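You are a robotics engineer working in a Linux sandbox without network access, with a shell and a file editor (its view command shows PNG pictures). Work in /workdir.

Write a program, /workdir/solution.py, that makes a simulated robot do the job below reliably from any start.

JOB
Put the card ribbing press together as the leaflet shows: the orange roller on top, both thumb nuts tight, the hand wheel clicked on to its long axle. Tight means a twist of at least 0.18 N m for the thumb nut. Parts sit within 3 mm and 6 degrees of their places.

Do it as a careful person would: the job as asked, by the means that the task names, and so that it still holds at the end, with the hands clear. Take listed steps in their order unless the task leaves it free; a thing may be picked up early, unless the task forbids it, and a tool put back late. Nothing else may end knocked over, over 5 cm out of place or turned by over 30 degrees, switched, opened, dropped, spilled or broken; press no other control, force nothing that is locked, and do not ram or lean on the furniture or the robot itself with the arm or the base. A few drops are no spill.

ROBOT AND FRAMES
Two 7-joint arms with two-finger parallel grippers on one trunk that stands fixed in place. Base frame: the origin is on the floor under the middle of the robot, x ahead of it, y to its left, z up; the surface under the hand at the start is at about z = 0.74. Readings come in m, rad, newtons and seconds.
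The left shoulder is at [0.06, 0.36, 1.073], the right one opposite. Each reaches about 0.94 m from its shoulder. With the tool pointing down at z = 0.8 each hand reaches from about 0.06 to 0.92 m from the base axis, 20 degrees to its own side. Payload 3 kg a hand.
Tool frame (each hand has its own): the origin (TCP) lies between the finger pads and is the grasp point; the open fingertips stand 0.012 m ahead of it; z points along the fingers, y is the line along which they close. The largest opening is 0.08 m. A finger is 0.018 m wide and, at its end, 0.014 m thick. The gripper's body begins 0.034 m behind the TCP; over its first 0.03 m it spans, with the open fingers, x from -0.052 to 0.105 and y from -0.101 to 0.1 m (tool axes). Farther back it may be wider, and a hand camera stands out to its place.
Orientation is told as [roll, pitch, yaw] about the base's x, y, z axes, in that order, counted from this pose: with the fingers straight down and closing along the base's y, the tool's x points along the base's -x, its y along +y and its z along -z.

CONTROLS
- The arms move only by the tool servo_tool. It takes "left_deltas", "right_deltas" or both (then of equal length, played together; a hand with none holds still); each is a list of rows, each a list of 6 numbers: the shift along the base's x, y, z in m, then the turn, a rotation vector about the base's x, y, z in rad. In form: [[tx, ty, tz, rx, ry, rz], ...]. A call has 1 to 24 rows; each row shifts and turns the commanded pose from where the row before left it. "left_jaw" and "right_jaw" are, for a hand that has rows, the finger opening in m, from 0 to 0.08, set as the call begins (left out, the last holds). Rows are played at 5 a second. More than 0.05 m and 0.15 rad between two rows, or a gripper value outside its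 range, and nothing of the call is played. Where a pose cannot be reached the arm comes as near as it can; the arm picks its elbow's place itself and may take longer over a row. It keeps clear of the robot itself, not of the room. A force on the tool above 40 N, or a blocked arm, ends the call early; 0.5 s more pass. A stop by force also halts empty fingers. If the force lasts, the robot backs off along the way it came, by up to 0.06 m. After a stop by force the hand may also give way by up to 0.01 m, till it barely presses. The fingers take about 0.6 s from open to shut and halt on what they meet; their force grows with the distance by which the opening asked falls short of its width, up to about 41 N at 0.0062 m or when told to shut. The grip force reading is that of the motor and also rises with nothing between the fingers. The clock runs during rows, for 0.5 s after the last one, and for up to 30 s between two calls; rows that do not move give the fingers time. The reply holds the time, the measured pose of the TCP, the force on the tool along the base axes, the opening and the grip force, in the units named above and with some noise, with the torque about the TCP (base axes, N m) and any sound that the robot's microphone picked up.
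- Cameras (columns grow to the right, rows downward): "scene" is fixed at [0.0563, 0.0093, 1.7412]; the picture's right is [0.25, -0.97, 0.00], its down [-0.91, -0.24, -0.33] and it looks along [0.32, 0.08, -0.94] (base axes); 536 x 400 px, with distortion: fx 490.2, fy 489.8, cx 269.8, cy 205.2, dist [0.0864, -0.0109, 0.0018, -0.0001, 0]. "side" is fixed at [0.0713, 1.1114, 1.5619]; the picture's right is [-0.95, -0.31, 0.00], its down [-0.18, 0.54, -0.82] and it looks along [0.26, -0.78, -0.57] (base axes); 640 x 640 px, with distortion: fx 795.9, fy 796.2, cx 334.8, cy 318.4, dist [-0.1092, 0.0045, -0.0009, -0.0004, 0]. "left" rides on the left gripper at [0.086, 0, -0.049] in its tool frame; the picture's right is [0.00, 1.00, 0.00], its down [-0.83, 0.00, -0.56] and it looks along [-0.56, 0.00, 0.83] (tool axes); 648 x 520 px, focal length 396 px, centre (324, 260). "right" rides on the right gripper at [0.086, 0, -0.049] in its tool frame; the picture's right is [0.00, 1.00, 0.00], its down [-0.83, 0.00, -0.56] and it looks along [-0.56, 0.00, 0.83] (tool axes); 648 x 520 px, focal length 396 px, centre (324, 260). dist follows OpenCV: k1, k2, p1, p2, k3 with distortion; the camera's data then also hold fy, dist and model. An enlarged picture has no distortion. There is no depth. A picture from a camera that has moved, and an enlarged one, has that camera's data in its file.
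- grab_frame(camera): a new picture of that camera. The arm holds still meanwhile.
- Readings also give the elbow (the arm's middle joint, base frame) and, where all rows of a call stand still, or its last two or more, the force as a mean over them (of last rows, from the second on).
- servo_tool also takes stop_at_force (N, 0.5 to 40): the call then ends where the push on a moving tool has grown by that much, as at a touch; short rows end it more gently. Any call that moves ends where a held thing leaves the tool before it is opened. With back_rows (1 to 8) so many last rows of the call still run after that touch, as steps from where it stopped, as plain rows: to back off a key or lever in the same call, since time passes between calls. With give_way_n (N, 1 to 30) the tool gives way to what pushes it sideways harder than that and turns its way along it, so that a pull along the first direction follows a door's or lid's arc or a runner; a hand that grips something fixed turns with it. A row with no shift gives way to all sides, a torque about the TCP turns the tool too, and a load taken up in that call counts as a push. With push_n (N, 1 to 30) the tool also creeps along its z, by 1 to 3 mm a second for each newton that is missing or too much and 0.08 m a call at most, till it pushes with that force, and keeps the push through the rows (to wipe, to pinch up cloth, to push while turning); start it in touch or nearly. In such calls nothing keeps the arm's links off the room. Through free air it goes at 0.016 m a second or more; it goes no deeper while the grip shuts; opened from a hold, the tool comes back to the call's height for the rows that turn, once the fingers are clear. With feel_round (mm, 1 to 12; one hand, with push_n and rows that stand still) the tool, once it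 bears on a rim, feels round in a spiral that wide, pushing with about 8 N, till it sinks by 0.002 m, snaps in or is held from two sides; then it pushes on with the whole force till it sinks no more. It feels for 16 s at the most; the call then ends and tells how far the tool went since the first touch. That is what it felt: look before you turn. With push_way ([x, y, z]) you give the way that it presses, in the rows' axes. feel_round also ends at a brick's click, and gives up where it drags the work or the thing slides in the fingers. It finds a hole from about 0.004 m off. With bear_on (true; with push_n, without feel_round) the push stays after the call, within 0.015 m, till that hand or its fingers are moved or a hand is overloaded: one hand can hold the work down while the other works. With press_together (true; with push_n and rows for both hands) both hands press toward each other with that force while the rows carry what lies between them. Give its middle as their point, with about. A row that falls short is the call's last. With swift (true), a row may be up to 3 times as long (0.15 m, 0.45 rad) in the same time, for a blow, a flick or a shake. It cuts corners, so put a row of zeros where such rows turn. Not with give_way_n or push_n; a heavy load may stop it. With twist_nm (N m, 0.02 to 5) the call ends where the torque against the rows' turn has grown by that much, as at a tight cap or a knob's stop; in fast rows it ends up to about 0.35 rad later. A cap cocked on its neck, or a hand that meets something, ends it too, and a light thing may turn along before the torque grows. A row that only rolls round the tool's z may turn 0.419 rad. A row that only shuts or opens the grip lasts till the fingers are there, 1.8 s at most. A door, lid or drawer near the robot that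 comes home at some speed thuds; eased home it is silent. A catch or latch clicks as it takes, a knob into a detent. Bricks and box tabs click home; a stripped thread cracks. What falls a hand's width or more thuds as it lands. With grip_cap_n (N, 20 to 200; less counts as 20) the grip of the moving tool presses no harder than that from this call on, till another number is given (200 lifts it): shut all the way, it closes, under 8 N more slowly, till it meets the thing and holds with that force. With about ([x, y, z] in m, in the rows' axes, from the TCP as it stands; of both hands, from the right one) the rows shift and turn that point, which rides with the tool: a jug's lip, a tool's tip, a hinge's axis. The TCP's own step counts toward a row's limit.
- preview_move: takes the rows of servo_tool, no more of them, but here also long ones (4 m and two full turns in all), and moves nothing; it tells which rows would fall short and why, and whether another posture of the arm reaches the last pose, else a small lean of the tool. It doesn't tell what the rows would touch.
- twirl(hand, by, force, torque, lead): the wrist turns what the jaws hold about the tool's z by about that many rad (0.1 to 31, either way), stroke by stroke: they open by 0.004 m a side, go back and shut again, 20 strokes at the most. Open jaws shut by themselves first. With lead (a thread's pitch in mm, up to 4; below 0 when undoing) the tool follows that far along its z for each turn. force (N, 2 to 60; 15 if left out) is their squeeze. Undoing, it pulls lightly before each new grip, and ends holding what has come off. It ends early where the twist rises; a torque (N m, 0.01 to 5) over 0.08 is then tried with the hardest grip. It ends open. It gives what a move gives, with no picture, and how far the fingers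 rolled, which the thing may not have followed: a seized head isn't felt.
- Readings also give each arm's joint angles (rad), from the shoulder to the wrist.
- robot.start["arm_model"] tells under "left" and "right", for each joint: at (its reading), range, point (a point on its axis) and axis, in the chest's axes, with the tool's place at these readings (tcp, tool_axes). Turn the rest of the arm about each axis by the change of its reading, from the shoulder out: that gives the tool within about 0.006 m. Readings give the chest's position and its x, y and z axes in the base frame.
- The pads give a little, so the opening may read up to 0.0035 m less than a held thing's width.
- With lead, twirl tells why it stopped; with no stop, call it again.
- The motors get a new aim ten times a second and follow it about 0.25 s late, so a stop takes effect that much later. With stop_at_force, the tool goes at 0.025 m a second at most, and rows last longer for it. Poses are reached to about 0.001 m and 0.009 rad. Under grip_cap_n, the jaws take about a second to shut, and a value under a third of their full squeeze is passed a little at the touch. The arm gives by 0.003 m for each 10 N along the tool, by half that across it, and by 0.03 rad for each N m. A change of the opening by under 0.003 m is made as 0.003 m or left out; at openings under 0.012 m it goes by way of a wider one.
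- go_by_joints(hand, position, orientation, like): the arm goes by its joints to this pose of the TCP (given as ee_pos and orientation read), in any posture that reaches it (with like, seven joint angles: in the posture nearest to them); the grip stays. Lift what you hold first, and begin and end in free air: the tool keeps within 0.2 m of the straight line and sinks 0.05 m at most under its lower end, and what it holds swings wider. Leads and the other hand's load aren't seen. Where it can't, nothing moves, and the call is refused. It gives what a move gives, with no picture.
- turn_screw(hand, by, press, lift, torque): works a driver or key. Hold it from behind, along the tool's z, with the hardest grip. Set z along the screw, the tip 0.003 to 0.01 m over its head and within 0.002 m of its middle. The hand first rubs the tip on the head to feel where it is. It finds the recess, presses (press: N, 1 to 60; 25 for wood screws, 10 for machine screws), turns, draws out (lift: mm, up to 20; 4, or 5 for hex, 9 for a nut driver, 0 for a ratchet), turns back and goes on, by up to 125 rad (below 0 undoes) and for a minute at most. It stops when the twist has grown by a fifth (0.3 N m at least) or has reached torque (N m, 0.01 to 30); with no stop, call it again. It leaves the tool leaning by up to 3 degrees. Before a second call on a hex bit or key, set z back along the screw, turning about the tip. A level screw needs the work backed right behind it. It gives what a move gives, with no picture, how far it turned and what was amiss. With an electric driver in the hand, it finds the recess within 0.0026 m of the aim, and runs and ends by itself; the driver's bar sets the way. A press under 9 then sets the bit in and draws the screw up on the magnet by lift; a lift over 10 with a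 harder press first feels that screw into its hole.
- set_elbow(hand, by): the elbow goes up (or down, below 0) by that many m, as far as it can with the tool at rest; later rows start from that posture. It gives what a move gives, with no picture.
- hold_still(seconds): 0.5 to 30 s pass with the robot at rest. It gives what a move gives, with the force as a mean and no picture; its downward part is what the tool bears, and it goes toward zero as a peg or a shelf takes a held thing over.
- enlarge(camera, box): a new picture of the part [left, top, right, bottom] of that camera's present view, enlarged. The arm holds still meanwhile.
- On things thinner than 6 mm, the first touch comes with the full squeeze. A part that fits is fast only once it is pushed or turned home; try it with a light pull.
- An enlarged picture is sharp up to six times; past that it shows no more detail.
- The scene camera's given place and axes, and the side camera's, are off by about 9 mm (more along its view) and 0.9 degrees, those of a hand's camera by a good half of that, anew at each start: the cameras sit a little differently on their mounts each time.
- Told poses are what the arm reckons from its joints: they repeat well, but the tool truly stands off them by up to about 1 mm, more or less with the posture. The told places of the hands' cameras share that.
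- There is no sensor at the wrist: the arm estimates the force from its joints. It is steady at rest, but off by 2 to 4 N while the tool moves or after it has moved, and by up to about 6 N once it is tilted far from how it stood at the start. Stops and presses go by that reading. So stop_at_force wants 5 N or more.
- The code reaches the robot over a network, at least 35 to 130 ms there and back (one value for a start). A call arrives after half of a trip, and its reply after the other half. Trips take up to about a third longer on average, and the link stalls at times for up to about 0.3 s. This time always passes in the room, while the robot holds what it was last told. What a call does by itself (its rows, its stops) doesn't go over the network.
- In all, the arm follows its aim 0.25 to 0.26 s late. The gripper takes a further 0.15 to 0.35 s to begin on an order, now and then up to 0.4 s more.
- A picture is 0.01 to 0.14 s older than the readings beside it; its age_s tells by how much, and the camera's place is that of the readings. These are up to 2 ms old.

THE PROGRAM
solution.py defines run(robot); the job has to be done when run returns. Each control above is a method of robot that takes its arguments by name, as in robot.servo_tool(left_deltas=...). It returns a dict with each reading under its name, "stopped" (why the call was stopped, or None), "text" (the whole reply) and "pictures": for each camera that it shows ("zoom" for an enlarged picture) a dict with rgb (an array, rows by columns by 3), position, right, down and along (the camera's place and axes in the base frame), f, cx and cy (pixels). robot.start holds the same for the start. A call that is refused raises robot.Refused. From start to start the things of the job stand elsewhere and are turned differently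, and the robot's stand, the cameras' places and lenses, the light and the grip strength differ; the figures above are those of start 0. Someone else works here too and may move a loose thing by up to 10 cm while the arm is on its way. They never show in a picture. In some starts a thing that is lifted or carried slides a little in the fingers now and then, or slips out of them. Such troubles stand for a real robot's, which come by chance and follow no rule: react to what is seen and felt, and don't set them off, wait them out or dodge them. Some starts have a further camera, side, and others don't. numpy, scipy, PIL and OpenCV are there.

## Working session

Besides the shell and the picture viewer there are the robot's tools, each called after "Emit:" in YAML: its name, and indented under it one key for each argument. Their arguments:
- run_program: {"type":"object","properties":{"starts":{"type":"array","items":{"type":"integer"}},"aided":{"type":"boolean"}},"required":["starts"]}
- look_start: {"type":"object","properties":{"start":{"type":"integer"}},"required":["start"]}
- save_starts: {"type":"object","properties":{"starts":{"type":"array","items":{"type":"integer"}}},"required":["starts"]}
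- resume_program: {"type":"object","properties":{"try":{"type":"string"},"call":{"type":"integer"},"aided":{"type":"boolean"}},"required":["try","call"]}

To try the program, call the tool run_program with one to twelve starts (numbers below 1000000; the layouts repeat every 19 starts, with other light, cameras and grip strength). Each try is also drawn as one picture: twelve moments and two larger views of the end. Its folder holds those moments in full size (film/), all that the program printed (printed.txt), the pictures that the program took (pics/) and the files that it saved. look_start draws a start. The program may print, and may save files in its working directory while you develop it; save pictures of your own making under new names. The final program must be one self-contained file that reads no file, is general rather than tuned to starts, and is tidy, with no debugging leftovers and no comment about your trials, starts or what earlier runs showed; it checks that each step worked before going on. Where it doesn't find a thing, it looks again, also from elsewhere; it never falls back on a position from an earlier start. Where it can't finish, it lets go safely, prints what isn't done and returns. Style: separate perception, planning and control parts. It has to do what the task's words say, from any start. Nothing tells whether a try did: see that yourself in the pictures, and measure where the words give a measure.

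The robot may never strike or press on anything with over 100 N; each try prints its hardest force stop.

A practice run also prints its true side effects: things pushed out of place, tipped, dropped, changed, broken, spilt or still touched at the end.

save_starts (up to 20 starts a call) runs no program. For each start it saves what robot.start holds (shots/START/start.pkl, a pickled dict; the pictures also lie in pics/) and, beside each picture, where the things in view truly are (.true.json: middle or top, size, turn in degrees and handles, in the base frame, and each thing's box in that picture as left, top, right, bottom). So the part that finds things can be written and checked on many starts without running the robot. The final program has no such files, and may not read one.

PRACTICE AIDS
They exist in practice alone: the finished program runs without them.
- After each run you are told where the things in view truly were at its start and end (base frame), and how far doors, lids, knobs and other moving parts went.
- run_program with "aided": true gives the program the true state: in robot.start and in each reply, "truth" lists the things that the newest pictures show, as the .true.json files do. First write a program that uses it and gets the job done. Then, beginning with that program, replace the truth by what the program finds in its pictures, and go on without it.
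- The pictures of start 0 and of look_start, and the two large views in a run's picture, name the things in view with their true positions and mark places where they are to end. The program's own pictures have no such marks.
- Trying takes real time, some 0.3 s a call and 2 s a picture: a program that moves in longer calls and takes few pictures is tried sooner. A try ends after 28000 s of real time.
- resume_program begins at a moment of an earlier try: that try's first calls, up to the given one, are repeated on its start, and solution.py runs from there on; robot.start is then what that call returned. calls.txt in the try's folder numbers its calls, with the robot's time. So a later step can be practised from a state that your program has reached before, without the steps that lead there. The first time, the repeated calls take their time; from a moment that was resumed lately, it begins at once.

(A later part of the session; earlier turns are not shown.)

View /workdir/view/m1.png

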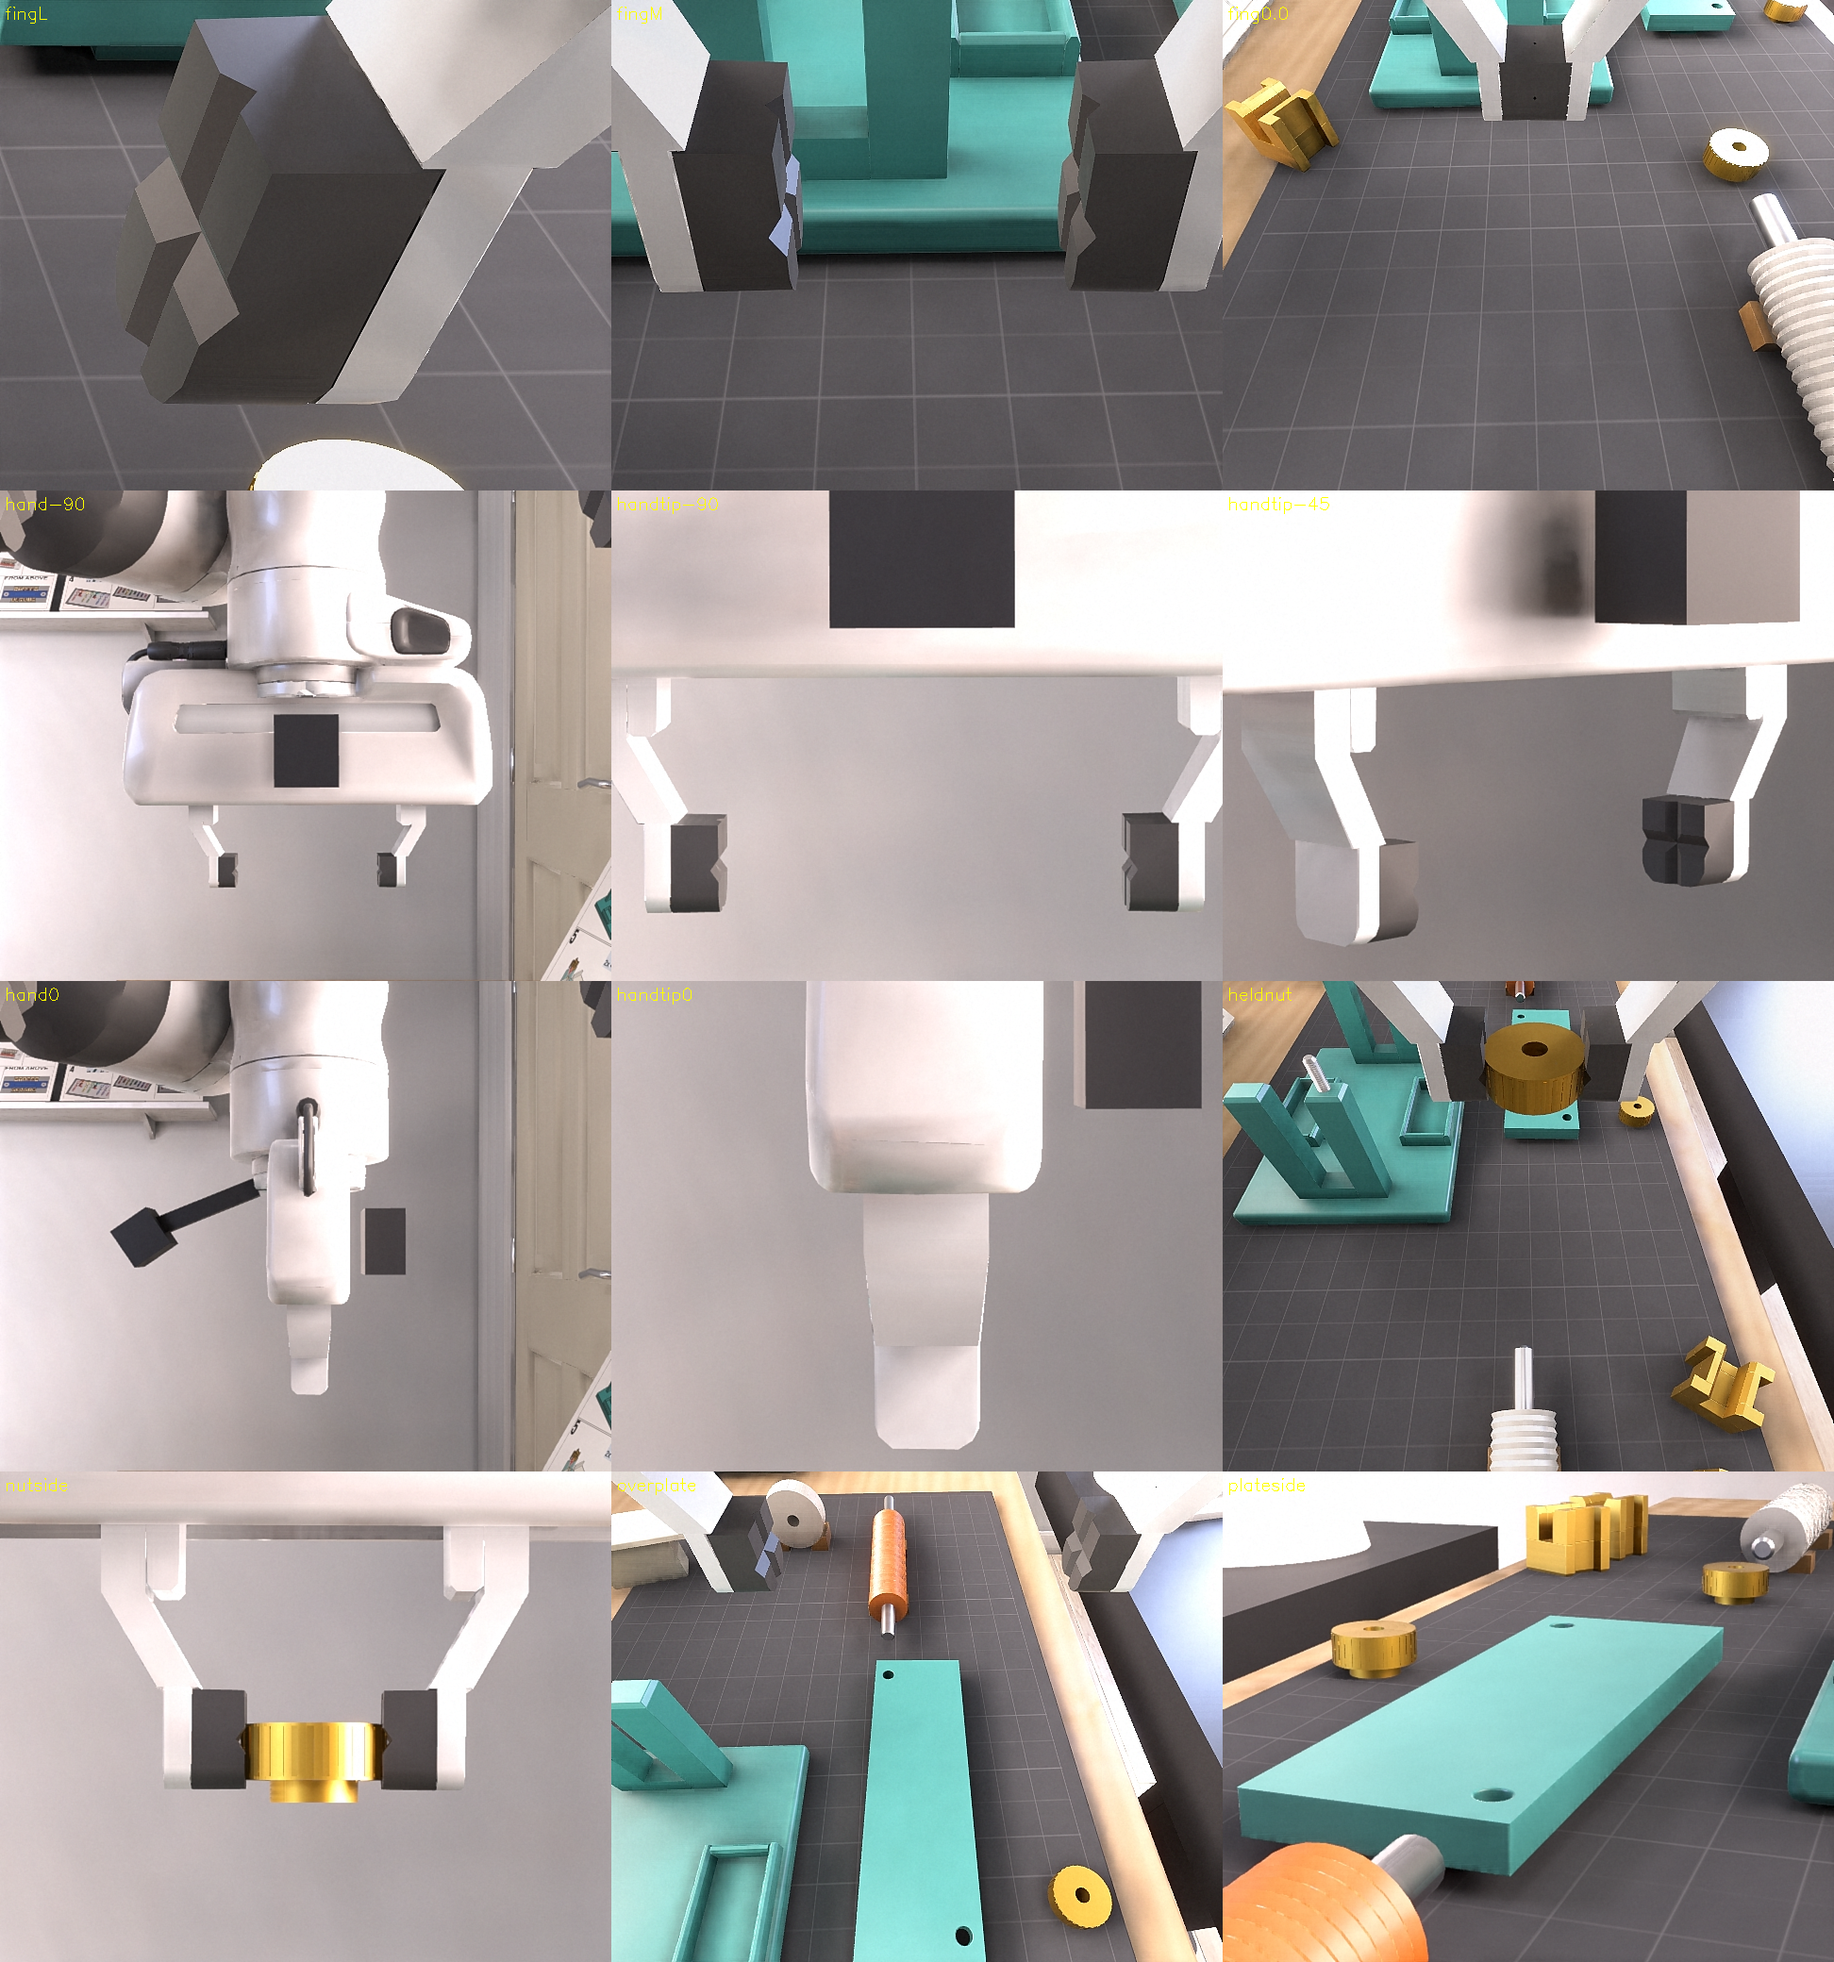

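```bash
cd /workdir; mkdir -p src; python3 - <<'E'
import pickle,numpy as np
from scipy.spatial.transform import Rotation as Rot
R0=np.diag([-1.,1.,-1.])
for h in('left','right'):
  A=[]
  for s in range(19):
    d=pickle.load(open(f'shots/{s}/start.pkl','rb'))
    R=Rot.from_euler('xyz',d[h+'_orientation']).as_matrix()@R0
    p=d['pictures'][h]
    C=np.array([p['right'],p['down'],p['along']]).T
    A.append(np.r_[R.T@(p['position']-d[h+'_ee_pos']),(R.T@C)[:,2],(R.T@C)[:,0]])
  A=np.array(A); print(h,A.mean(0).round(5),A.std(0).round(5))
E
cat > dev/tri.py <<'E'
import pickle,numpy as np
def load(run): return {l['name']:l for l in pickle.load(open(f'runs/{run}/log.pkl','rb'))}
def ray(p,u,v):
    u=647-u%648; v=519-v%520
    d=np.array([p['right'],p['down'],p['along']]).T@np.array([(u-p['cx'])/p['f'],(v-p['cy'])/p['f'],1]); return p['position'],d/np.linalg.norm(d)
def tri(L,obs):
    A=np.zeros((3,3));b=np.zeros(3)
    for n,u,v in obs:
        o,d=ray(L[n]['pic'],u,v); M=np.eye(3)-np.outer(d,d); A+=M;b+=M@o
    return np.linalg.solve(A,b)
if __name__=='__main__':
    L=load('003_start0')
    a=np.radians(-89); R=np.array([[np.cos(a),-np.sin(a),0],[np.sin(a),np.cos(a),0],[0,0,1]]); c=np.array([0.484,0.109,0.748])
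    for nm,obs in dict(
      stud1=[('frame_0_25',107,314),('frame_0_-10',762,195),('frame_-45_-10',1499,310),('frame_-90_-20',396,793)],
      stud2=[('frame_0_25',545,189),('frame_0_-10',1170,109),('frame_-45_-10',1713,35),('frame_-90_-20',277,557)],
      post_a=[('frame_0_25',107,182),('frame_0_-10',774,133),('frame_-45_-10',1404,262),('frame_-90_-20',241,846)],
      post_b=[('frame_0_25',137,222),('frame_0_-10',798,158),('frame_-45_-10',1456,265),('frame_-90_-20',293,819)],
      post_c=[('frame_0_25',556,326),('frame_0_-10',1205,231),('frame_-45_-10',1809,107),('frame_-90_-20',379,581)],
      foot=[('frame_0_-10',816,352),('frame_-45_-10',1553,446)],
      seat=[('frame_-90_-20',302,693),('frame_-90_25',947,598)],
      pock=[('frame_0_25',251,405),('frame_0_-10',892,420),('frame_-45_-10',1680,428),('frame_-90_-20',487,868)],
      pock2=[('frame_0_25',408,323),('frame_0_-10',1061,342),('frame_-45_-10',1729,275),('frame_-90_-20',387,753)],
      pock3=[('frame_0_25',400,117),('frame_0_-10',1041,171),('frame_-45_-10',1585,167),('frame_-90_-20',188,756)],
      ).items(): print(nm,(R.T@(tri(L,obs)-c)*1000).round(1))
E
python3 dev/tri.py
```

```text
left [ 8.5950e-02  0.0000e+00 -4.8490e-02 -5.6219e-01  2.5000e-04  8.2703e-01
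  2.0000e-05  1.0000e+00 -2.8000e-04] [0.00089 0.00071 0.00014 0.00074 0.00109 0.00051 0.00129 0.      0.00089]
right [ 8.6000e-02 -3.0000e-05 -4.8510e-02 -5.6245e-01  1.5000e-04  8.2683e-01
 -2.9000e-04  1.0000e+00 -3.9000e-04] [0.00078 0.00088 0.00014 0.00084 0.00094 0.00058 0.00111 0.      0.00091]
stud1 [-71.1 -18.2 105.5]
stud2 [ 76.5  20.6 105.6]
post_a [-76.7  27.8  89.7]
post_b [-65.5  13.2  90.2]
post_c [ 82.1 -26.   90.2]
foot [-64.8 -26.9  13.4]
seat [82.8  9.3 22.3]
pock [-31.  -61.4  23.8]
pock2 [ 37.3 -29.1  22. ]
pock3 [36.9 63.  22.8]
```

```bash
cd /workdir; python3 - <<'E'
import pickle,numpy as np
np.set_printoptions(suppress=True,linewidth=200)
from scipy.spatial.transform import Rotation as Rot
R0=np.diag([-1.,1.,-1.])
L=pickle.load(open('runs/003_start0/log.pkl','rb'))
for l in L[::3]:
    d=l['read'];h=l['cam']
    R=Rot.from_euler('xyz',d[h+'_orientation']).as_matrix()@R0
    p=l['pic']
    C=np.array([p['right'],p['down'],p['along']]).T
    print(h,l['name'],(np.r_[R.T@(p['position']-d[h+'_ee_pos']),(R.T@C)[:,2],(R.T@C)[:,0]]*1000).round(1))
E
```

```text
left frame_0_25 [  84.9   -0.6  -48.9 -562.2    0.9  826.9    1.1 1000.    -0.4]
left frame_-90_-20 [  85.5    0.9  -48.2 -561.8   -1.   827.3   -0.1 1000.     1.1]
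left frame_-180_15 [  86.9    0.5  -48.3 -562.6   -0.9  826.7   -0.3 1000.     1. ]
left block_-26_-15 [  85.1   -0.   -48.2 -563.    -0.   826.4   -0.8  999.9   -0.6]
left block_-116_25 [  85.5    1.   -48.6 -562.1   -0.6  827.1   -0.3 1000.     0.6]
left plat_-60_-30 [  85.3    0.2  -48.  -562.3    0.5  826.9    0.1 1000.    -0.4]
left plat_74_-35 [  85.3   -0.6  -48.3 -562.8    0.4  826.6    0.5 1000.    -0.1]
left grey_0_0 [  85.1   -0.5  -48.7 -562.3    0.5  827.     0.2 1000.    -0.5]
left nut_-90_25 [  85.     0.8  -49.1 -561.7   -0.3  827.4   -0.5 1000.     0.1]
right orange_0_25 [  85.     0.4  -49.1 -562.3    0.1  827.     1.  1000.     0.6]
right orange_90_-30 [  86.    -1.3  -48.3 -563.1   -0.4  826.4   -1.4 1000.    -0.4]
right wheel_45_-20 [  85.5   -0.5  -48.4 -561.9    1.2  827.3    0.6 1000.    -1.1]
right wheel_-45_-10 [  85.7    1.2  -48.8 -562.5   -0.4  826.8   -0.9 1000.    -0.2]
right plate_0_25 [  85.2    0.8  -49.  -561.9    1.   827.3   -0.4 1000.    -1.4]
right plate_90_-25 [  84.8    0.4  -48.9 -561.7   -0.3  827.4   -0.4 1000.     0.1]
```

```bash
cd /workdir; cat > src/a_geometry.py <<'E'
"""Assembles the card ribbing press with two arms.

The file has five parts: geometry, the models of the kit, perception, planning and control.
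Lengths are in metres unless marked as millimetres. A pose is a 4 x 4 matrix.
"""
import itertools
from dataclasses import dataclass, field

import cv2
import numpy as np
from scipy.spatial import ConvexHull
from scipy.spatial.transform import Rotation

MM = 0.001
DEG = np.pi / 180
HANDS = ("left", "right")


# ======================================================================================
# Geometry
# ======================================================================================

def unit(v):
    v = np.asarray(v, float)
    return v / np.maximum(np.linalg.norm(v, axis=-1, keepdims=True), 1e-12)


def pose_of(position=(0, 0, 0), rotation=np.eye(3)):
    pose = np.eye(4)
    pose[:3, :3] = rotation
    pose[:3, 3] = position
    return pose


def shift(x=0.0, y=0.0, z=0.0):
    return pose_of((x, y, z))


def turn(x=0.0, y=0.0, z=0.0):
    return pose_of(rotation=cv2.Rodrigues(np.array([x, y, z], float))[0])


def nudge(six):
    """The pose given by a shift and a rotation vector."""
    return shift(*six[:3]) @ turn(*six[3:])


def rotvec(rotation):
    return Rotation.from_matrix(rotation[:3, :3]).as_rotvec()


def as_six(pose):
    return np.r_[pose[:3, 3], rotvec(pose)]


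def inverse(pose):
    return pose_of(-pose[:3, :3].T @ pose[:3, 3], pose[:3, :3].T)


def apply(pose, points):
    return np.asarray(points) @ pose[:3, :3].T + pose[:3, 3]


def distance(a, b):
    return float(np.linalg.norm(a[:3, 3] - b[:3, 3]))


def angle(a, b):
    return float(np.arccos(np.clip((np.sum(a[:3, :3] * b[:3, :3]) - 1) / 2, -1, 1)))


def tilt(pose):
    return float(np.arccos(np.clip(pose[2, 2], -1, 1)))


def swing(a, b):
    """The least rotation that takes the direction a to the direction b."""
    axis = np.cross(a, b)
    by = np.arctan2(np.linalg.norm(axis), np.dot(a, b))
    if np.linalg.norm(axis) < 1e-9:
        axis = np.cross(a, np.eye(3)[np.argmin(np.abs(a))])
    return turn(*(unit(axis) * by))


def box(xs, ys, zs):
    """The corners of a box given in millimetres."""
    return np.array(list(itertools.product(xs, ys, zs)), float) * MM


def lathe(profile, centre=(0, 0), sides=48):
    """The corners of a round solid about z, given as (radius, z) pairs in millimetres."""
    a = np.arange(sides) * 2 * np.pi / sides
    rings = [np.c_[centre[0] + r * np.cos(a), centre[1] + r * np.sin(a), np.full(sides, z)]
             for r, z in profile]
    return np.vstack(rings) * MM


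class Solid:
    """A convex body: the planes that bound it and its edges."""

    def __init__(self, corners):
        hull = ConvexHull(corners)
        self.corners = corners
        self.triangles = hull.simplices
        self.planes = np.unique(hull.equations.round(7), axis=0)
        self.middle = corners.mean(axis=0)
        self.radius = np.linalg.norm(corners - self.middle, axis=1).max()
        normals = hull.equations[:, :3]
        self.edges = [(*np.delete(hull.simplices[i], k), normals[i], normals[j])
                      for i, neighbours in enumerate(hull.neighbors) for k, j in enumerate(neighbours)
                      if j > i and normals[i] @ normals[j] < 0.9999]

    def gap(self, points):
        """How far the points lie outside (negative: inside)."""
        return (points @ self.planes[:, :3].T + self.planes[:, 3]).max(axis=1)

    def hides(self, points, eye, margin):
        """Which points the solid, grown by the margin, hides from the eye."""
        rays = eye - points
        along = np.clip(np.sum((self.middle - points) * rays, axis=1) / np.sum(rays * rays, axis=1), 0, 1)
        near = np.linalg.norm(points + along[:, None] * rays - self.middle, axis=1) < self.radius + 2 * margin
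        start = points[near] @ self.planes[:, :3].T + self.planes[:, 3] - margin
        slope = rays[near] @ self.planes[:, :3].T + 1e-12
        crossing = -start / slope
        enter = np.where(slope < 0, crossing, 0).max(axis=1, initial=0)
        leave = np.where(slope > 0, crossing, 1).min(axis=1, initial=1)
        near[near] = enter < leave
        return near


class Shape:
    """A union of convex solids with points along all the edges that a camera could see.

    holes are the rims of round holes: (x, y, z, radius, up) in millimetres, up being +1 or -1.
    """

    def __init__(self, solids, holes=(), spacing=1.5 * MM):
        self.solids = [Solid(corners) for corners in solids]
        self.corners = np.vstack(solids)
        self.low, self.high = self.corners.min(axis=0), self.corners.max(axis=0)
        self.radius = np.linalg.norm(self.corners, axis=1).max()
        edges = [(s.corners[a], s.corners[b], m, n) for s in self.solids for a, b, m, n in s.edges]
        rows = self._along(edges, spacing)
        rows = rows[self._exposed(*rows.transpose(1, 0, 2))]
        for x, y, z, radius, up in holes:
            rim = lathe([(radius, z)], (x, y), sides=24)
            face = np.array([0.0, 0.0, up])
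            rim_edges = [(a, b, face, 0 * face) for a, b in zip(rim, np.roll(rim, 1, axis=0))]
            rows = np.vstack([rows, self._along(rim_edges, spacing)])
        self.points, self.tangents, self.normal_a, self.normal_b = rows.transpose(1, 0, 2)
        self.sharp = np.sum(self.normal_a * self.normal_b, axis=1) < np.cos(25 * DEG)

    @staticmethod
    def _along(edges, spacing):
        rows = []
        for a, b, m, n in edges:
            count = max(1, round(np.linalg.norm(b - a) / spacing))
            rows += [(a + (b - a) * (i + 0.5) / count, unit(b - a), m, n) for i in range(count)]
        return np.array(rows)

    def _exposed(self, points, tangents, normal_a, _):
        """Leaves out edges that are buried, or that only join two solids in one flat face."""
        across = np.cross(tangents, normal_a)
        filled = sum(self.gap(points + 0.1 * MM * (np.cos(a) * normal_a + np.sin(a) * across)) < 0
                     for a in (np.arange(24) + 0.02) * np.pi / 12)
        joined = sum(solid.gap(points) < 0.01 * MM for solid in self.solids) > 1
        return ~joined | ((np.abs(filled - 12) > 1) & (filled < 22))

    def gap(self, points):
        return np.min([solid.gap(points) for solid in self.solids], axis=0)

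    def hides(self, points, eye, margin):
        hidden = np.zeros(len(points), bool)
        for solid in self.solids:
            hidden |= solid.hides(points, eye, margin)
        return hidden

    def seen_from(self, eye):
        """The indices of the edge points that show from the eye, and which of them are outline."""
        rays = unit(eye - self.points)
        a, b = np.sum(self.normal_a * rays, axis=1), np.sum(self.normal_b * rays, axis=1)
        outline = a * b < 0
        index = np.flatnonzero(outline | (self.sharp & (np.maximum(a, b) > 0.05)))
        index = index[~self.hides(self.points[index], eye, -0.03 * MM)]
        return index, outline[index]
E
cat > dev/measure.py <<'E'
import sys,pickle,time
sys.path.insert(0,'src'); sys.path.insert(0,'dev')
from a_geometry import *
from tri import load
np.set_printoptions(suppress=True,linewidth=200,precision=2)
R0=np.diag([-1.,1.,-1.])
MOUNT=pose_of([0.086,0,-0.0485],np.array([[0,1,0],[-0.8269,0,-0.5623],[-0.5623,0,0.8269]]).T)
def ortho(R): u,s,v=np.linalg.svd(R); return u@v
MOUNT[:3,:3]=ortho(MOUNT[:3,:3])
class V:
    def __init__(s,l,mode='cam'):
        p=l['pic']; s.hand=l['cam']; s.name=l['name']; s.rgb=p['rgb']; s.f=p['f']; s.c=np.array([p['cx'],p['cy']])+CO
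        s.img=cv2.GaussianBlur(p['rgb'].astype(np.float32),(0,0),0.8)
        s.told=pose_of(p['position'],ortho(np.array([p['right'],p['down'],p['along']]).T))
        d=l['read'];h=s.hand; s.read=d
        if mode=='tool': s.told=pose_of(d[h+'_ee_pos'],Rotation.from_euler('xyz',d[h+'_orientation']).as_matrix()@R0)@MOUNT
        if mode=='hand': s.told=MOUNT
        s.own=np.zeros(6)
    def cam(s,M): return s.told@nudge(M[s.hand])@nudge(s.own)
CO=-0.5
def match(v,X,T,reach):
    uv=v.f*X[:,:2]/X[:,2:]+v.c
    t=T[:,:2]-X[:,:2]/X[:,2:]*T[:,2:]; ok=np.linalg.norm(t,axis=1)>0.25; t=unit(t); n=t[:,::-1]*[1,-1]
    s=np.arange(-reach-2,reach+2.01,0.5)
    g=uv[:,None,None]+n[:,None,None]*s[None,:,None,None]+t[:,None,None]*np.array([-2,0,2])[None,None,:,None]
    g=g.astype(np.float32).reshape(len(uv),-1,2)
    pr=cv2.remap(v.img,g[...,0],g[...,1],cv2.INTER_LINEAR,borderMode=cv2.BORDER_REPLICATE).reshape(len(uv),len(s),3,3).mean(2)
    d=np.linalg.norm(pr[:,2:]-pr[:,:-2],axis=2); s=s[2:-2]
    pk=(d[:,1:-1]>=d[:,:-2])&(d[:,1:-1]>d[:,2:])
    sc=np.where(pk,np.sqrt(d[:,1:-1])*np.exp(-0.5*(s/(0.6*reach))**2),0)
    k=sc.argmax(1); i=np.arange(len(k)); a,b,c=d[i,k],d[i,k+1],d[i,k+2]
    off=s[k]+0.25*(a-c)/np.minimum(a-2*b+c,-1e-6)
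    ok&=(sc[i,k]>0)&(b>3)&(uv[:,0]>4)&(uv[:,0]<643)&(uv[:,1]>4)&(uv[:,1]<515)
    return uv,n,np.where(ok,off,0),ok*np.minimum(b/20,1)
def deriv(build,dims,keys,sh):
    # motion of each sample per unit change of each dimension
    out=[]
    c0,h0=build(dims)
    E=[(si,a,b) for si,s in enumerate(sh.solids) for a,b,m,n in s.edges]
    def ends(c,h):
        A=[c[si][a] for si,a,b in E];B=[c[si][b] for si,a,b in E]
        for x,y,z,r,up in h:
            rim=lathe([(r,z)],(x,y),sides=24); A+=list(rim);B+=list(np.roll(rim,1,axis=0))
        return np.array(A),np.array(B)
    A,B=ends(c0,h0); D=B-A; idx=[];ts=[]
    for p,tg in zip(sh.points,sh.tangents):
        t=np.clip(np.sum((p-A)*D,1)/np.sum(D*D,1),0,1); e=np.linalg.norm(A+t[:,None]*D-p,axis=1); k=e.argmin(); idx.append(k);ts.append(t[k])
    ts=np.array(ts)[:,None]
    for k in keys:
        d=dict(dims); d[k]+=0.01; A2,B2=ends(*build(d))
        out.append(((A2-A)[idx]*(1-ts)+(B2-B)[idx]*ts)/0.01)
    return np.array(out).reshape(len(keys),len(idx),3)
def ba(build,dims,keys,pose,views,M,reaches,freeM=True,sig=(0.0004,0.001),freepose=True,spacing=0.0015,sd=2.0):
    dims=dict(dims); d0=dict(dims); sh=None
    for reach in reaches:
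      if sh is None or keys:
        sh=Shape(*build(dims),spacing=spacing); dP=deriv(build,dims,keys,sh) if keys else np.zeros((0,len(sh.points),3))
      P=sh.points.copy()
      for it in range(4):
        nk=len(keys); N=18+nk+6*len(views); H=np.zeros((N,N)); g=np.zeros(N); rs=[]
        for vi,v in enumerate(views):
            oc=inverse(v.cam(M))@pose; idx,ol=sh.seen_from(inverse(oc)[:3,3])
            X=apply(oc,P[idx]); T=sh.tangents[idx]@oc[:3,:3].T
            uv,n,off,w=match(v,X,T,reach); v.dbg=(uv,n,off,w)
            w=w/(1+(off/(0.3*reach))**2)**2
            G=v.f/X[:,2:]*np.c_[n,-np.sum(n*X[:,:2],1)/X[:,2]]; Go=G@oc[:3,:3]
            J=np.zeros((len(idx),N)); J[:,:6]=np.c_[Go,np.cross(P[idx],Go)]
            Jc=-np.c_[G,np.cross(X,G)]; o=6 if v.hand=='left' else 12
            J[:,o:o+6]=Jc; J[:,18+nk+6*vi:24+nk+6*vi]=Jc
            J[:,18:18+nk]=np.einsum('knj,nj->nk',dP[:,idx],Go)
            rs.append(np.sqrt((w*off**2).sum()/max(w.sum(),1e-9))); w=w/(0.5*reach)**2
            H+=J.T@(J*w[:,None]); g+=J.T@(w*off)
        pr=np.r_[[1e2 if freepose else 1e16]*6,([1/0.01**2]*3+[1/0.02**2]*3)*2 if freeM else [1e16]*12,[1/sd**2]*nk,([1/sig[0]**2]*3+[1/sig[1]**2]*3)*len(views)]
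        cur=np.r_[np.zeros(6),M['left']*freeM,M['right']*freeM,[dims[k]-d0[k] for k in keys],np.concatenate([v.own for v in views])]
        x=np.linalg.solve(H+np.diag(pr),g-pr*cur)
        pose=pose@nudge(x[:6]); M['left']=M['left']+x[6:12]; M['right']=M['right']+x[12:18]
        for i,k in enumerate(keys): dims[k]+=x[18+i]; P+=dP[i]*x[18+i]
        for vi,v in enumerate(views): v.own=v.own+x[18+nk+6*vi:24+nk+6*vi]
    print('rms',np.array(rs)); print('pose',pose[:3,3]*1000,np.degrees(Rotation.from_matrix(pose[:3,:3]).as_euler('xyz')))
    if keys: print({k:round(float(dims[k]),2) for k in keys})
    return pose,dims
def draw(views,fn,n=3):
    ims=[]
    for v in views:
        im=v.rgb[:,:,::-1].copy(); uv,nn,off,w=v.dbg
        for p,o,ww in zip(uv,off,w):
            if 0<=p[0]<647 and 0<=p[1]<519: cv2.circle(im,(int(p[0]*16),int(p[1]*16)),14,(0,0,255) if ww>0 and abs(o)<1 else (255,0,0),-1,cv2.LINE_AA,4)
        ims.append(im[::-1,::-1])
    while len(ims)%n: ims.append(ims[0]*0)
    cv2.imwrite(fn,np.vstack([np.hstack(ims[i:i+n]) for i in range(0,len(ims),n)]))
class D(dict): __getattr__=dict.__getitem__
def frame(d):
    d=D(d); S=[np.vstack([box((-d.bx,d.bx),(-d.by,d.by),(d.bc,d.bz-d.bc)),box((-d.bx+d.bc,d.bx-d.bc),(-d.by+d.bc,d.by-d.bc),(0,d.bz))])]
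    half=[]
    for s in (1,-1):
        half.append(np.vstack([box((d.p0,d.p1),(s*d.g,s*d.o),(d.bz,d.h-d.cz)),box((d.p0+d.c,d.p1-d.c),(s*(d.g+d.c),s*(d.o-d.c)),(d.h,))]))
    half.append(box((d.p0,d.p1),(-d.g,d.g),(d.bz,d.seat)))
    half.append(lathe([(d.sr,d.h),(d.sr,d.sh-0.8),(d.sr-0.8,d.sh)],(d.sx,d.sy),sides=24))
    for s in (1,-1):
        half.append(np.vstack([box((-d.kx,d.kx),(d.kc+s*d.ky,d.kc+s*(d.ky-d.kw)),(d.bz,d.kh-d.kcz)),box((-d.kx,d.kx),(d.kc+s*d.ky,d.kc+s*(d.ky-d.kw+d.kch)),(d.kh,))]))
        ys=(d.kc-d.ky+d.kw,d.kc+d.ky-d.kw)
        half.append(np.vstack([box((s*d.kx,s*(d.kx-d.kw)),ys,(d.bz,d.kh-d.kcz)),box((s*d.kx,s*(d.kx-d.kw+d.kch)),ys,(d.kh,))]))
    return S+half+[h*[-1,-1,1] for h in half],[]
FD=dict(bx=95,by=68,bz=12,bc=1.2,p0=66.5,p1=81.5,g=10.5,o=28,h=89,c=1.5,cz=2.5,seat=21,sr=3,sh=107,sx=74,sy=19.3,kx=34.5,ky=16.5,kc=46,kw=3,kh=22,kcz=2,kch=1.5)
if __name__=='__main__':
    L=load('003_start0')
    for mode in('tool','cam'):
        vs=[V(l,mode) for n,l in L.items() if n.startswith('frame')]
        M=dict(left=np.zeros(6),right=np.zeros(6)); pose=shift(0.484,0.109,0.748)@turn(z=-89*DEG)
        pose,_=ba(frame,FD,[],pose,vs,M,[20,12,6],spacing=0.003)
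        pose,dims=ba(frame,FD,list(FD),pose,vs,M,[5,3,2,2],spacing=0.003)
        print(mode,M['left']*1000); print(np.array([v.own*1000 for v in vs]))
    draw(vs[1:5],'view/m.png',2); pickle.dump(M,open('dev/M0.pkl','wb'))
E
time python3 dev/measure.py
```

```text
rms [0.95 1.01 1.   0.89 0.94 0.99 1.01 0.91]
pose [484.49 108.79 749.32] [  0.     0.04 -88.82]
rms [0.26 0.27 0.31 0.26 0.26 0.28 0.29 0.27]
pose [484.52 108.71 751.68] [  0.04  -0.05 -88.88]
{'bx': 94.89, 'by': 67.97, 'bz': 8.56, 'bc': 0.02, 'p0': 68.16, 'p1': 82.09, 'g': 10.54, 'o': 28.52, 'h': 86.82, 'c': 1.48, 'cz': 2.29, 'seat': 20.09, 'sr': 2.9, 'sh': 103.44, 'sx': 75.09, 'sy': 19.54, 'kx': 34.68, 'ky': 17.02, 'kc': 46.59, 'kw': 2.67, 'kh': 18.93, 'kcz': 0.72, 'kch': 1.09}
tool [ 1.53 -1.77 -5.68 -4.98  1.    1.33]
[[-0.05 -0.04  0.12 -0.09 -0.51 -0.25]
 [ 0.15 -0.17 -0.05  0.04 -0.3   0.26]
 [-0.09 -0.1   0.08 -0.04  0.96  1.13]
 [ 0.18  0.2  -0.26  1.13 -1.   -0.55]
 [-0.06 -0.03  0.07 -0.45 -0.19 -0.71]
 [-0.07 -0.   -0.01 -1.13  1.36  0.31]
 [-0.07 -0.18  0.    0.39  0.05  0.2 ]
 [ 0.02  0.31  0.04  0.14 -0.37 -0.38]]
rms [0.96 1.01 0.97 0.88 0.94 1.02 1.01 0.9 ]
pose [485.21 108.4  748.8 ] [ -0.03   0.1  -88.81]
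rms [0.27 0.26 0.29 0.27 0.26 0.28 0.3  0.26]
pose [485.33 108.3  751.29] [  0.02  -0.   -88.86]
{'bx': 94.95, 'by': 67.99, 'bz': 8.46, 'bc': 0.02, 'p0': 68.17, 'p1': 82.1, 'g': 10.54, 'o': 28.52, 'h': 86.83, 'c': 1.49, 'cz': 2.29, 'seat': 20.09, 'sr': 2.9, 'sh': 103.45, 'sx': 75.1, 'sy': 19.54, 'kx': 34.71, 'ky': 17.05, 'kc': 46.64, 'kw': 2.69, 'kh': 18.84, 'kcz': 0.79, 'kch': 1.01}
cam [ 1.5  -1.89 -5.35 -4.38  1.27  1.34]
[[-0.14 -0.09 -0.05 -0.18 -0.74  0.13]
 [ 0.11  0.01 -0.   -0.18 -0.26  0.02]
 [-0.25 -0.   -0.13 -0.09  0.41  0.26]
 [ 0.15  0.33 -0.45  0.92 -0.31 -0.56]
 [ 0.06 -0.07  0.3  -0.48  0.05 -0.05]
 [-0.18 -0.3   0.36 -0.65  0.73  0.12]
 [ 0.08 -0.06  0.01  0.2   0.17 -0.03]
 [ 0.18  0.17 -0.04  0.45 -0.06  0.12]]
real	0m11.435s
user	0m19.948s
sys	0m0.256s
```

View /workdir/view/m.png

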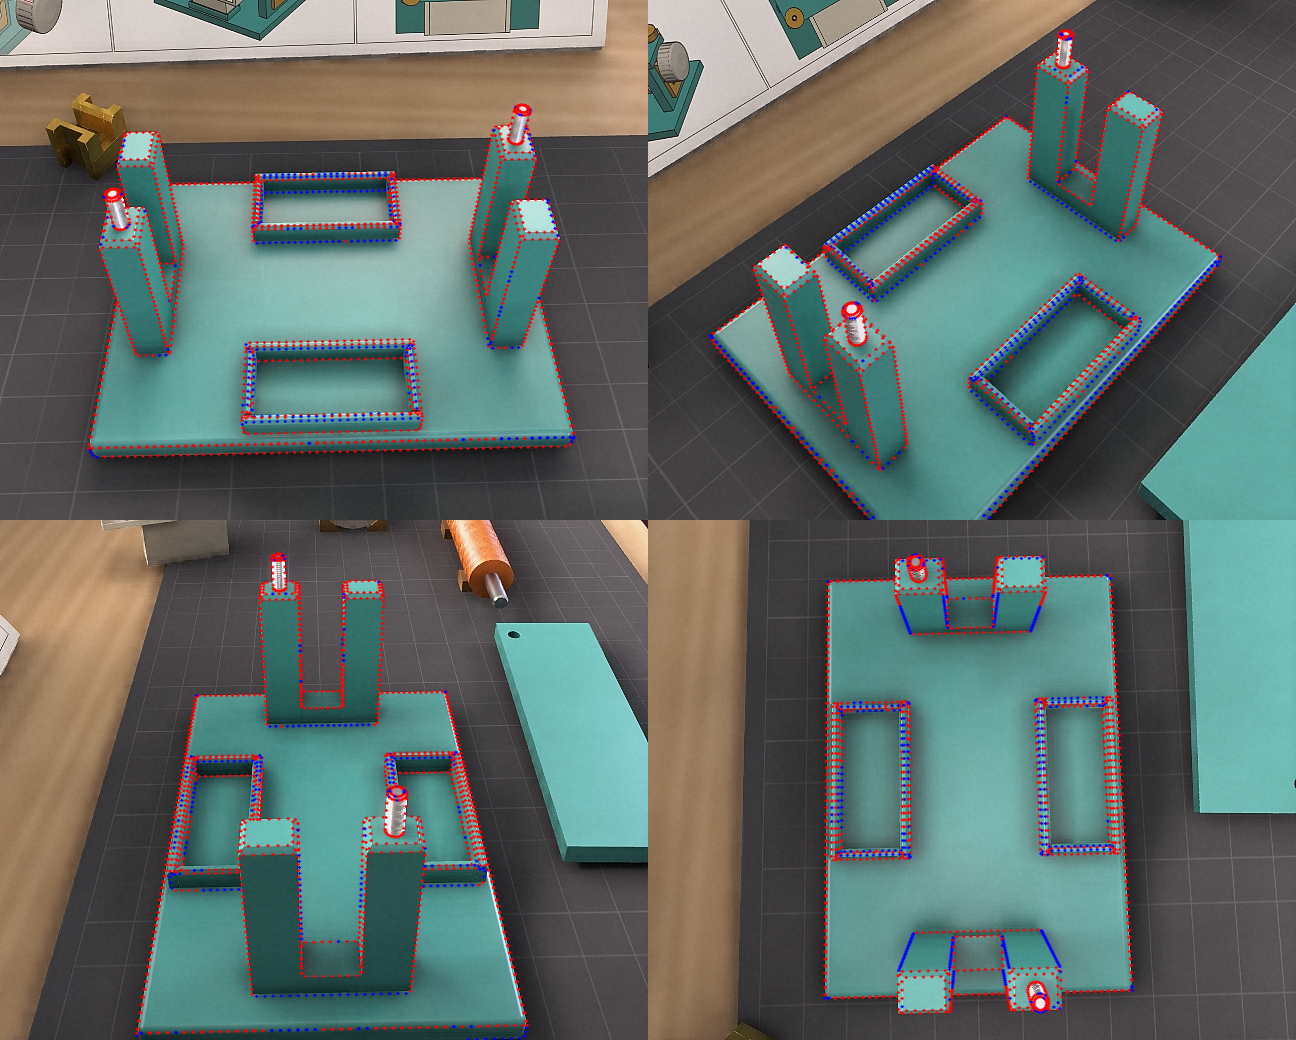

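```bash
cd /workdir; cat > dev/measure2.py <<'E'
from measure import *
import measure
def slab(hx,hy,z0,z1,r):
    return np.vstack([box((-hx+r*(1-np.cos(a)),hx-r*(1-np.cos(a))),(-hy+r*(1-np.cos(a)),hy-r*(1-np.cos(a))),(z0+r*(1-np.sin(a)),z1-r*(1-np.sin(a)))) for a in np.linspace(0,np.pi/2,5)])
def frame2(d):
    S,h=frame(d); d=D(d); S[0]=slab(d.bx,d.by,0,d.bz,d.bc); return S,h
FD2=dict(bx=95,by=68,bz=12,bc=2,p0=68,p1=82,g=10.5,o=28.5,h=90.4,c=1.5,cz=2.4,seat=24,sr=2.9,sh=107,sx=75,sy=19.5,kx=34.6,ky=17,kc=46.6,kw=3,kh=22,kcz=2,kch=1.5)
def block(d):
    d=D(d); S=[box((-d.gx,d.gx),(-d.wy,d.wy),(-15,d.fl))]
    for xs,w in (((-d.gx,d.gx),d.wy),((d.gx,d.hx),d.hy),((-d.gx,-d.hx),d.hy)):
        if w==d.hy: S.append(box(xs,(-w,w),(-15,d.fl)))
        for s in(1,-1): S.append(np.vstack([box(xs,(s*d.sl,s*w),(d.fl,d.top-d.cz)),box(xs,(s*(d.sl+d.c),s*w),(d.top,))]))
    return S,[]
BD=dict(gx=7.5,wy=10,hx=13,hy=15,fl=-2,sl=5.3,cz=3,c=2,top=15)
def plat(d):
    d=D(d); return [box((-d.fx,d.fx),(-d.fy,d.fy),(-29,d.t0)),box((-d.hx,d.hx),(-d.hy,d.hy),(d.t0,d.t1))]+[box((s*d.wx,s*d.hx),(-d.hy,d.hy),(d.t1,d.top)) for s in(1,-1)],[]
PD=dict(fx=31,fy=14,t0=10,t1=15,hx=57,hy=25,wx=52,top=29)
def nut(d):
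    d=D(d); return [lathe([(d.r,d.z0),(d.r,7)]),lathe([(8,-7),(8,d.z0)],sides=24)],[(0,0,7,d.hr,1)]
ND=dict(r=13,z0=-3,hr=3.2)
def wheel(d):
    d=D(d); return [lathe([(d.r,-11),(d.r,d.z1-1.5),(d.r-0.2,d.z1-0.7),(d.r-0.7,d.z1-0.2),(d.r-1.5,d.z1+0.1),(13,d.z2-0.5),(1,d.z2)])],[(0,0,-11,d.hr,-1)]
WD=dict(r=26,z1=9,z2=11,hr=5)
def plate(d):
    d=D(d); return [box((-d.hx,d.hx),(-d.hy,d.hy),(d.z0,8))],[(s*d.x,s*d.y,8,d.hr,1) for s in(1,-1)]
TD=dict(hx=88,hy=28,z0=0,x=75,y=19.5,hr=3.7)
def roller(d):
    d=D(d); return [lathe([(d.r,-d.b),(d.r,d.b)]),lathe([(d.a,d.b),(d.a,d.e1-1.2),(d.a-1.2,d.e1)],sides=24),lathe([(d.a,-d.b),(d.a,-d.e0+1.2),(d.a-1.2,-d.e0)],sides=24)],[]
if __name__=='__main__':
    L=load('003_start0'); M=pickle.load(open('dev/M0.pkl','rb'))
    def vs(p,ex=()): return [V(l,'tool') for n,l in L.items() if n.startswith(p) and n not in ex]
    out=[]
    v=vs('frame'); pose=shift(0.4845,0.1087,0.748)@turn(z=-88.9*DEG)
    pose,_=ba(frame2,FD2,[],pose,v,M,[6,3],spacing=0.003)
    pose,_=ba(frame2,FD2,list(FD2),pose,v,M,[4,3,2,2],spacing=0.003); print(M['left']*1000)
    def part(name,b,Dm,pose,ex=(),R=(30,20,10),freeM=False,k=1):
        print('--',name); v=vs(name,ex)
        pose,_=ba(b,Dm,[],pose,v,M,R,freeM=freeM)
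        pose,_=ba(b,Dm,list(Dm),pose,v,M,[R[-1],6,4,3,2],freeM=freeM); out.append(v[k]); return pose
    part('block',block,BD,shift(0.582,0.235,0.763)@turn(z=-116*DEG),k=2)
    part('plat_',plat,PD,shift(0.456,0.443,0.777)@turn(z=-16*DEG),ex=('plat_30_-20','plat_74_-35'),R=(12,8),k=2)
    part('nut',nut,ND,shift(0.362,0.251,0.755),ex=('nut_-20_0',))
    part('grey',roller,dict(r=13.5,b=61,a=4.5,e0=90,e1=90),shift(0.364,0.376,0.765)@turn(z=1*DEG)@turn(x=90*DEG),ex=('grey_74_-20',),R=(12,8))
    part('wheel',wheel,WD,shift(0.46,-0.222,0.776)@turn(z=1*DEG)@turn(x=90*DEG),R=(60,40,20,10),freeM=True,k=4); print(M['right']*1000)
    part('orange',roller,dict(r=13.5,b=61,a=4.5,e0=90,e1=108),shift(0.374,-0.164,0.765)@turn(z=1*DEG)@turn(x=90*DEG),R=(12,8),k=0)
    part('plate',plate,TD,shift(0.352,0.037,0.756)@turn(z=89*DEG),ex=('plate_60_-20','plate_90_-25'),R=(12,8))
    draw(out[:6],'view/m.png',3); pickle.dump(M,open('dev/M1.pkl','wb'))
E
OMP_NUM_THREADS=1 python3 dev/measure2.py
```

```text
rms [0.45 0.47 0.42 0.45 0.43 0.42 0.46 0.45]
pose [484.6  108.85 747.61] [  0.07   0.05 -88.86]
rms [0.26 0.21 0.24 0.25 0.26 0.23 0.25 0.26]
pose [484.45 108.78 749.98] [  0.01  -0.04 -88.88]
{'bx': 95.23, 'by': 68.24, 'bz': 11.97, 'bc': 3.19, 'p0': 68.14, 'p1': 82.1, 'g': 10.54, 'o': 28.51, 'h': 88.6, 'c': 1.49, 'cz': 2.27, 'seat': 21.91, 'sr': 2.9, 'sh': 105.21, 'sx': 75.09, 'sy': 19.54, 'kx': 34.71, 'ky': 17.05, 'kc': 46.52, 'kw': 2.74, 'kh': 20.25, 'kcz': 0.12, 'kch': 1.03}
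[ 1.55 -1.64 -5.73 -4.56  0.91  1.23]
-- block
rms [0.96 1.15 0.95 1.   0.93]
pose [581.9  235.95 763.21] [   0.15   -0.2  -116.36]
rms [0.22 0.31 0.29 0.22 0.22]
pose [581.94 235.91 764.19] [   0.04   -0.03 -116.35]
{'gx': 7.64, 'wy': 10.04, 'hx': 13.03, 'hy': 15.04, 'fl': -1.73, 'sl': 5.39, 'cz': 2.97, 'c': 1.81, 'top': 13.7}
-- plat_
rms [0.77 0.95 0.89 0.46]
pose [456.02 442.82 776.45] [  0.36   0.12 -15.88]
rms [0.21 0.27 0.27 0.21]
pose [456.05 443.48 777.84] [  0.38  -0.08 -15.78]
{'fx': 30.05, 'fy': 12.66, 't0': 9.57, 't1': 14.27, 'hx': 57.07, 'hy': 24.96, 'wx': 51.24, 'top': 27.65}
-- nut
rms [1.36 0.87]
pose [362.75 251.45 755.75] [-0.33  0.08  1.01]
rms [0.18 0.21]
pose [362.75 251.15 755.01] [-0.06 -0.05 -1.03]
{'r': 13.08, 'z0': -3.1, 'hr': 3.36}
-- grey
rms [1.38 1.23 1.41 1.34]
pose [364.5  376.84 765.6 ] [89.95 -3.11  1.21]
rms [0.31 0.36 0.22 0.22]
pose [364.3  376.58 764.96] [ 89.9  -11.75   1.21]
{'r': 14.57, 'b': 60.18, 'a': 4.1, 'e0': 89.92, 'e1': 90.23}
-- wheel
rms [0.8  0.74 1.04 1.12 0.8  0.77]
pose [ 460.14 -221.81  776.34] [89.61  1.52  1.65]
rms [0.26 0.2  0.24 0.25 0.26 0.25]
pose [ 460.09 -221.53  775.76] [89.8   1.89  1.21]
{'r': 26.47, 'z1': 9.52, 'z2': 11.9, 'hr': 5.43}
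[ 0.03  2.42 -8.44  2.14  6.99  0.91]
-- orange
rms [1.23 0.97 1.04 1.66]
pose [ 373.37 -163.58  766.64] [89.97  8.58  1.35]
rms [0.31 0.37 0.3  0.24]
pose [ 373.89 -163.43  764.17] [89.82  7.79  1.29]
{'r': 14.76, 'b': 61.06, 'a': 4.17, 'e0': 92.13, 'e1': 109.42}
-- plate
rms [0.22 0.56]
pose [351.65  37.26 759.61] [ 0.09 -0.09 89.47]
rms [0.15 0.15]
pose [352.25  37.28 756.45] [ 0.24 -0.07 89.46]
{'hx': 89.03, 'hy': 28.37, 'z0': -2.07, 'x': 75.82, 'y': 19.71, 'hr': 3.7}
```

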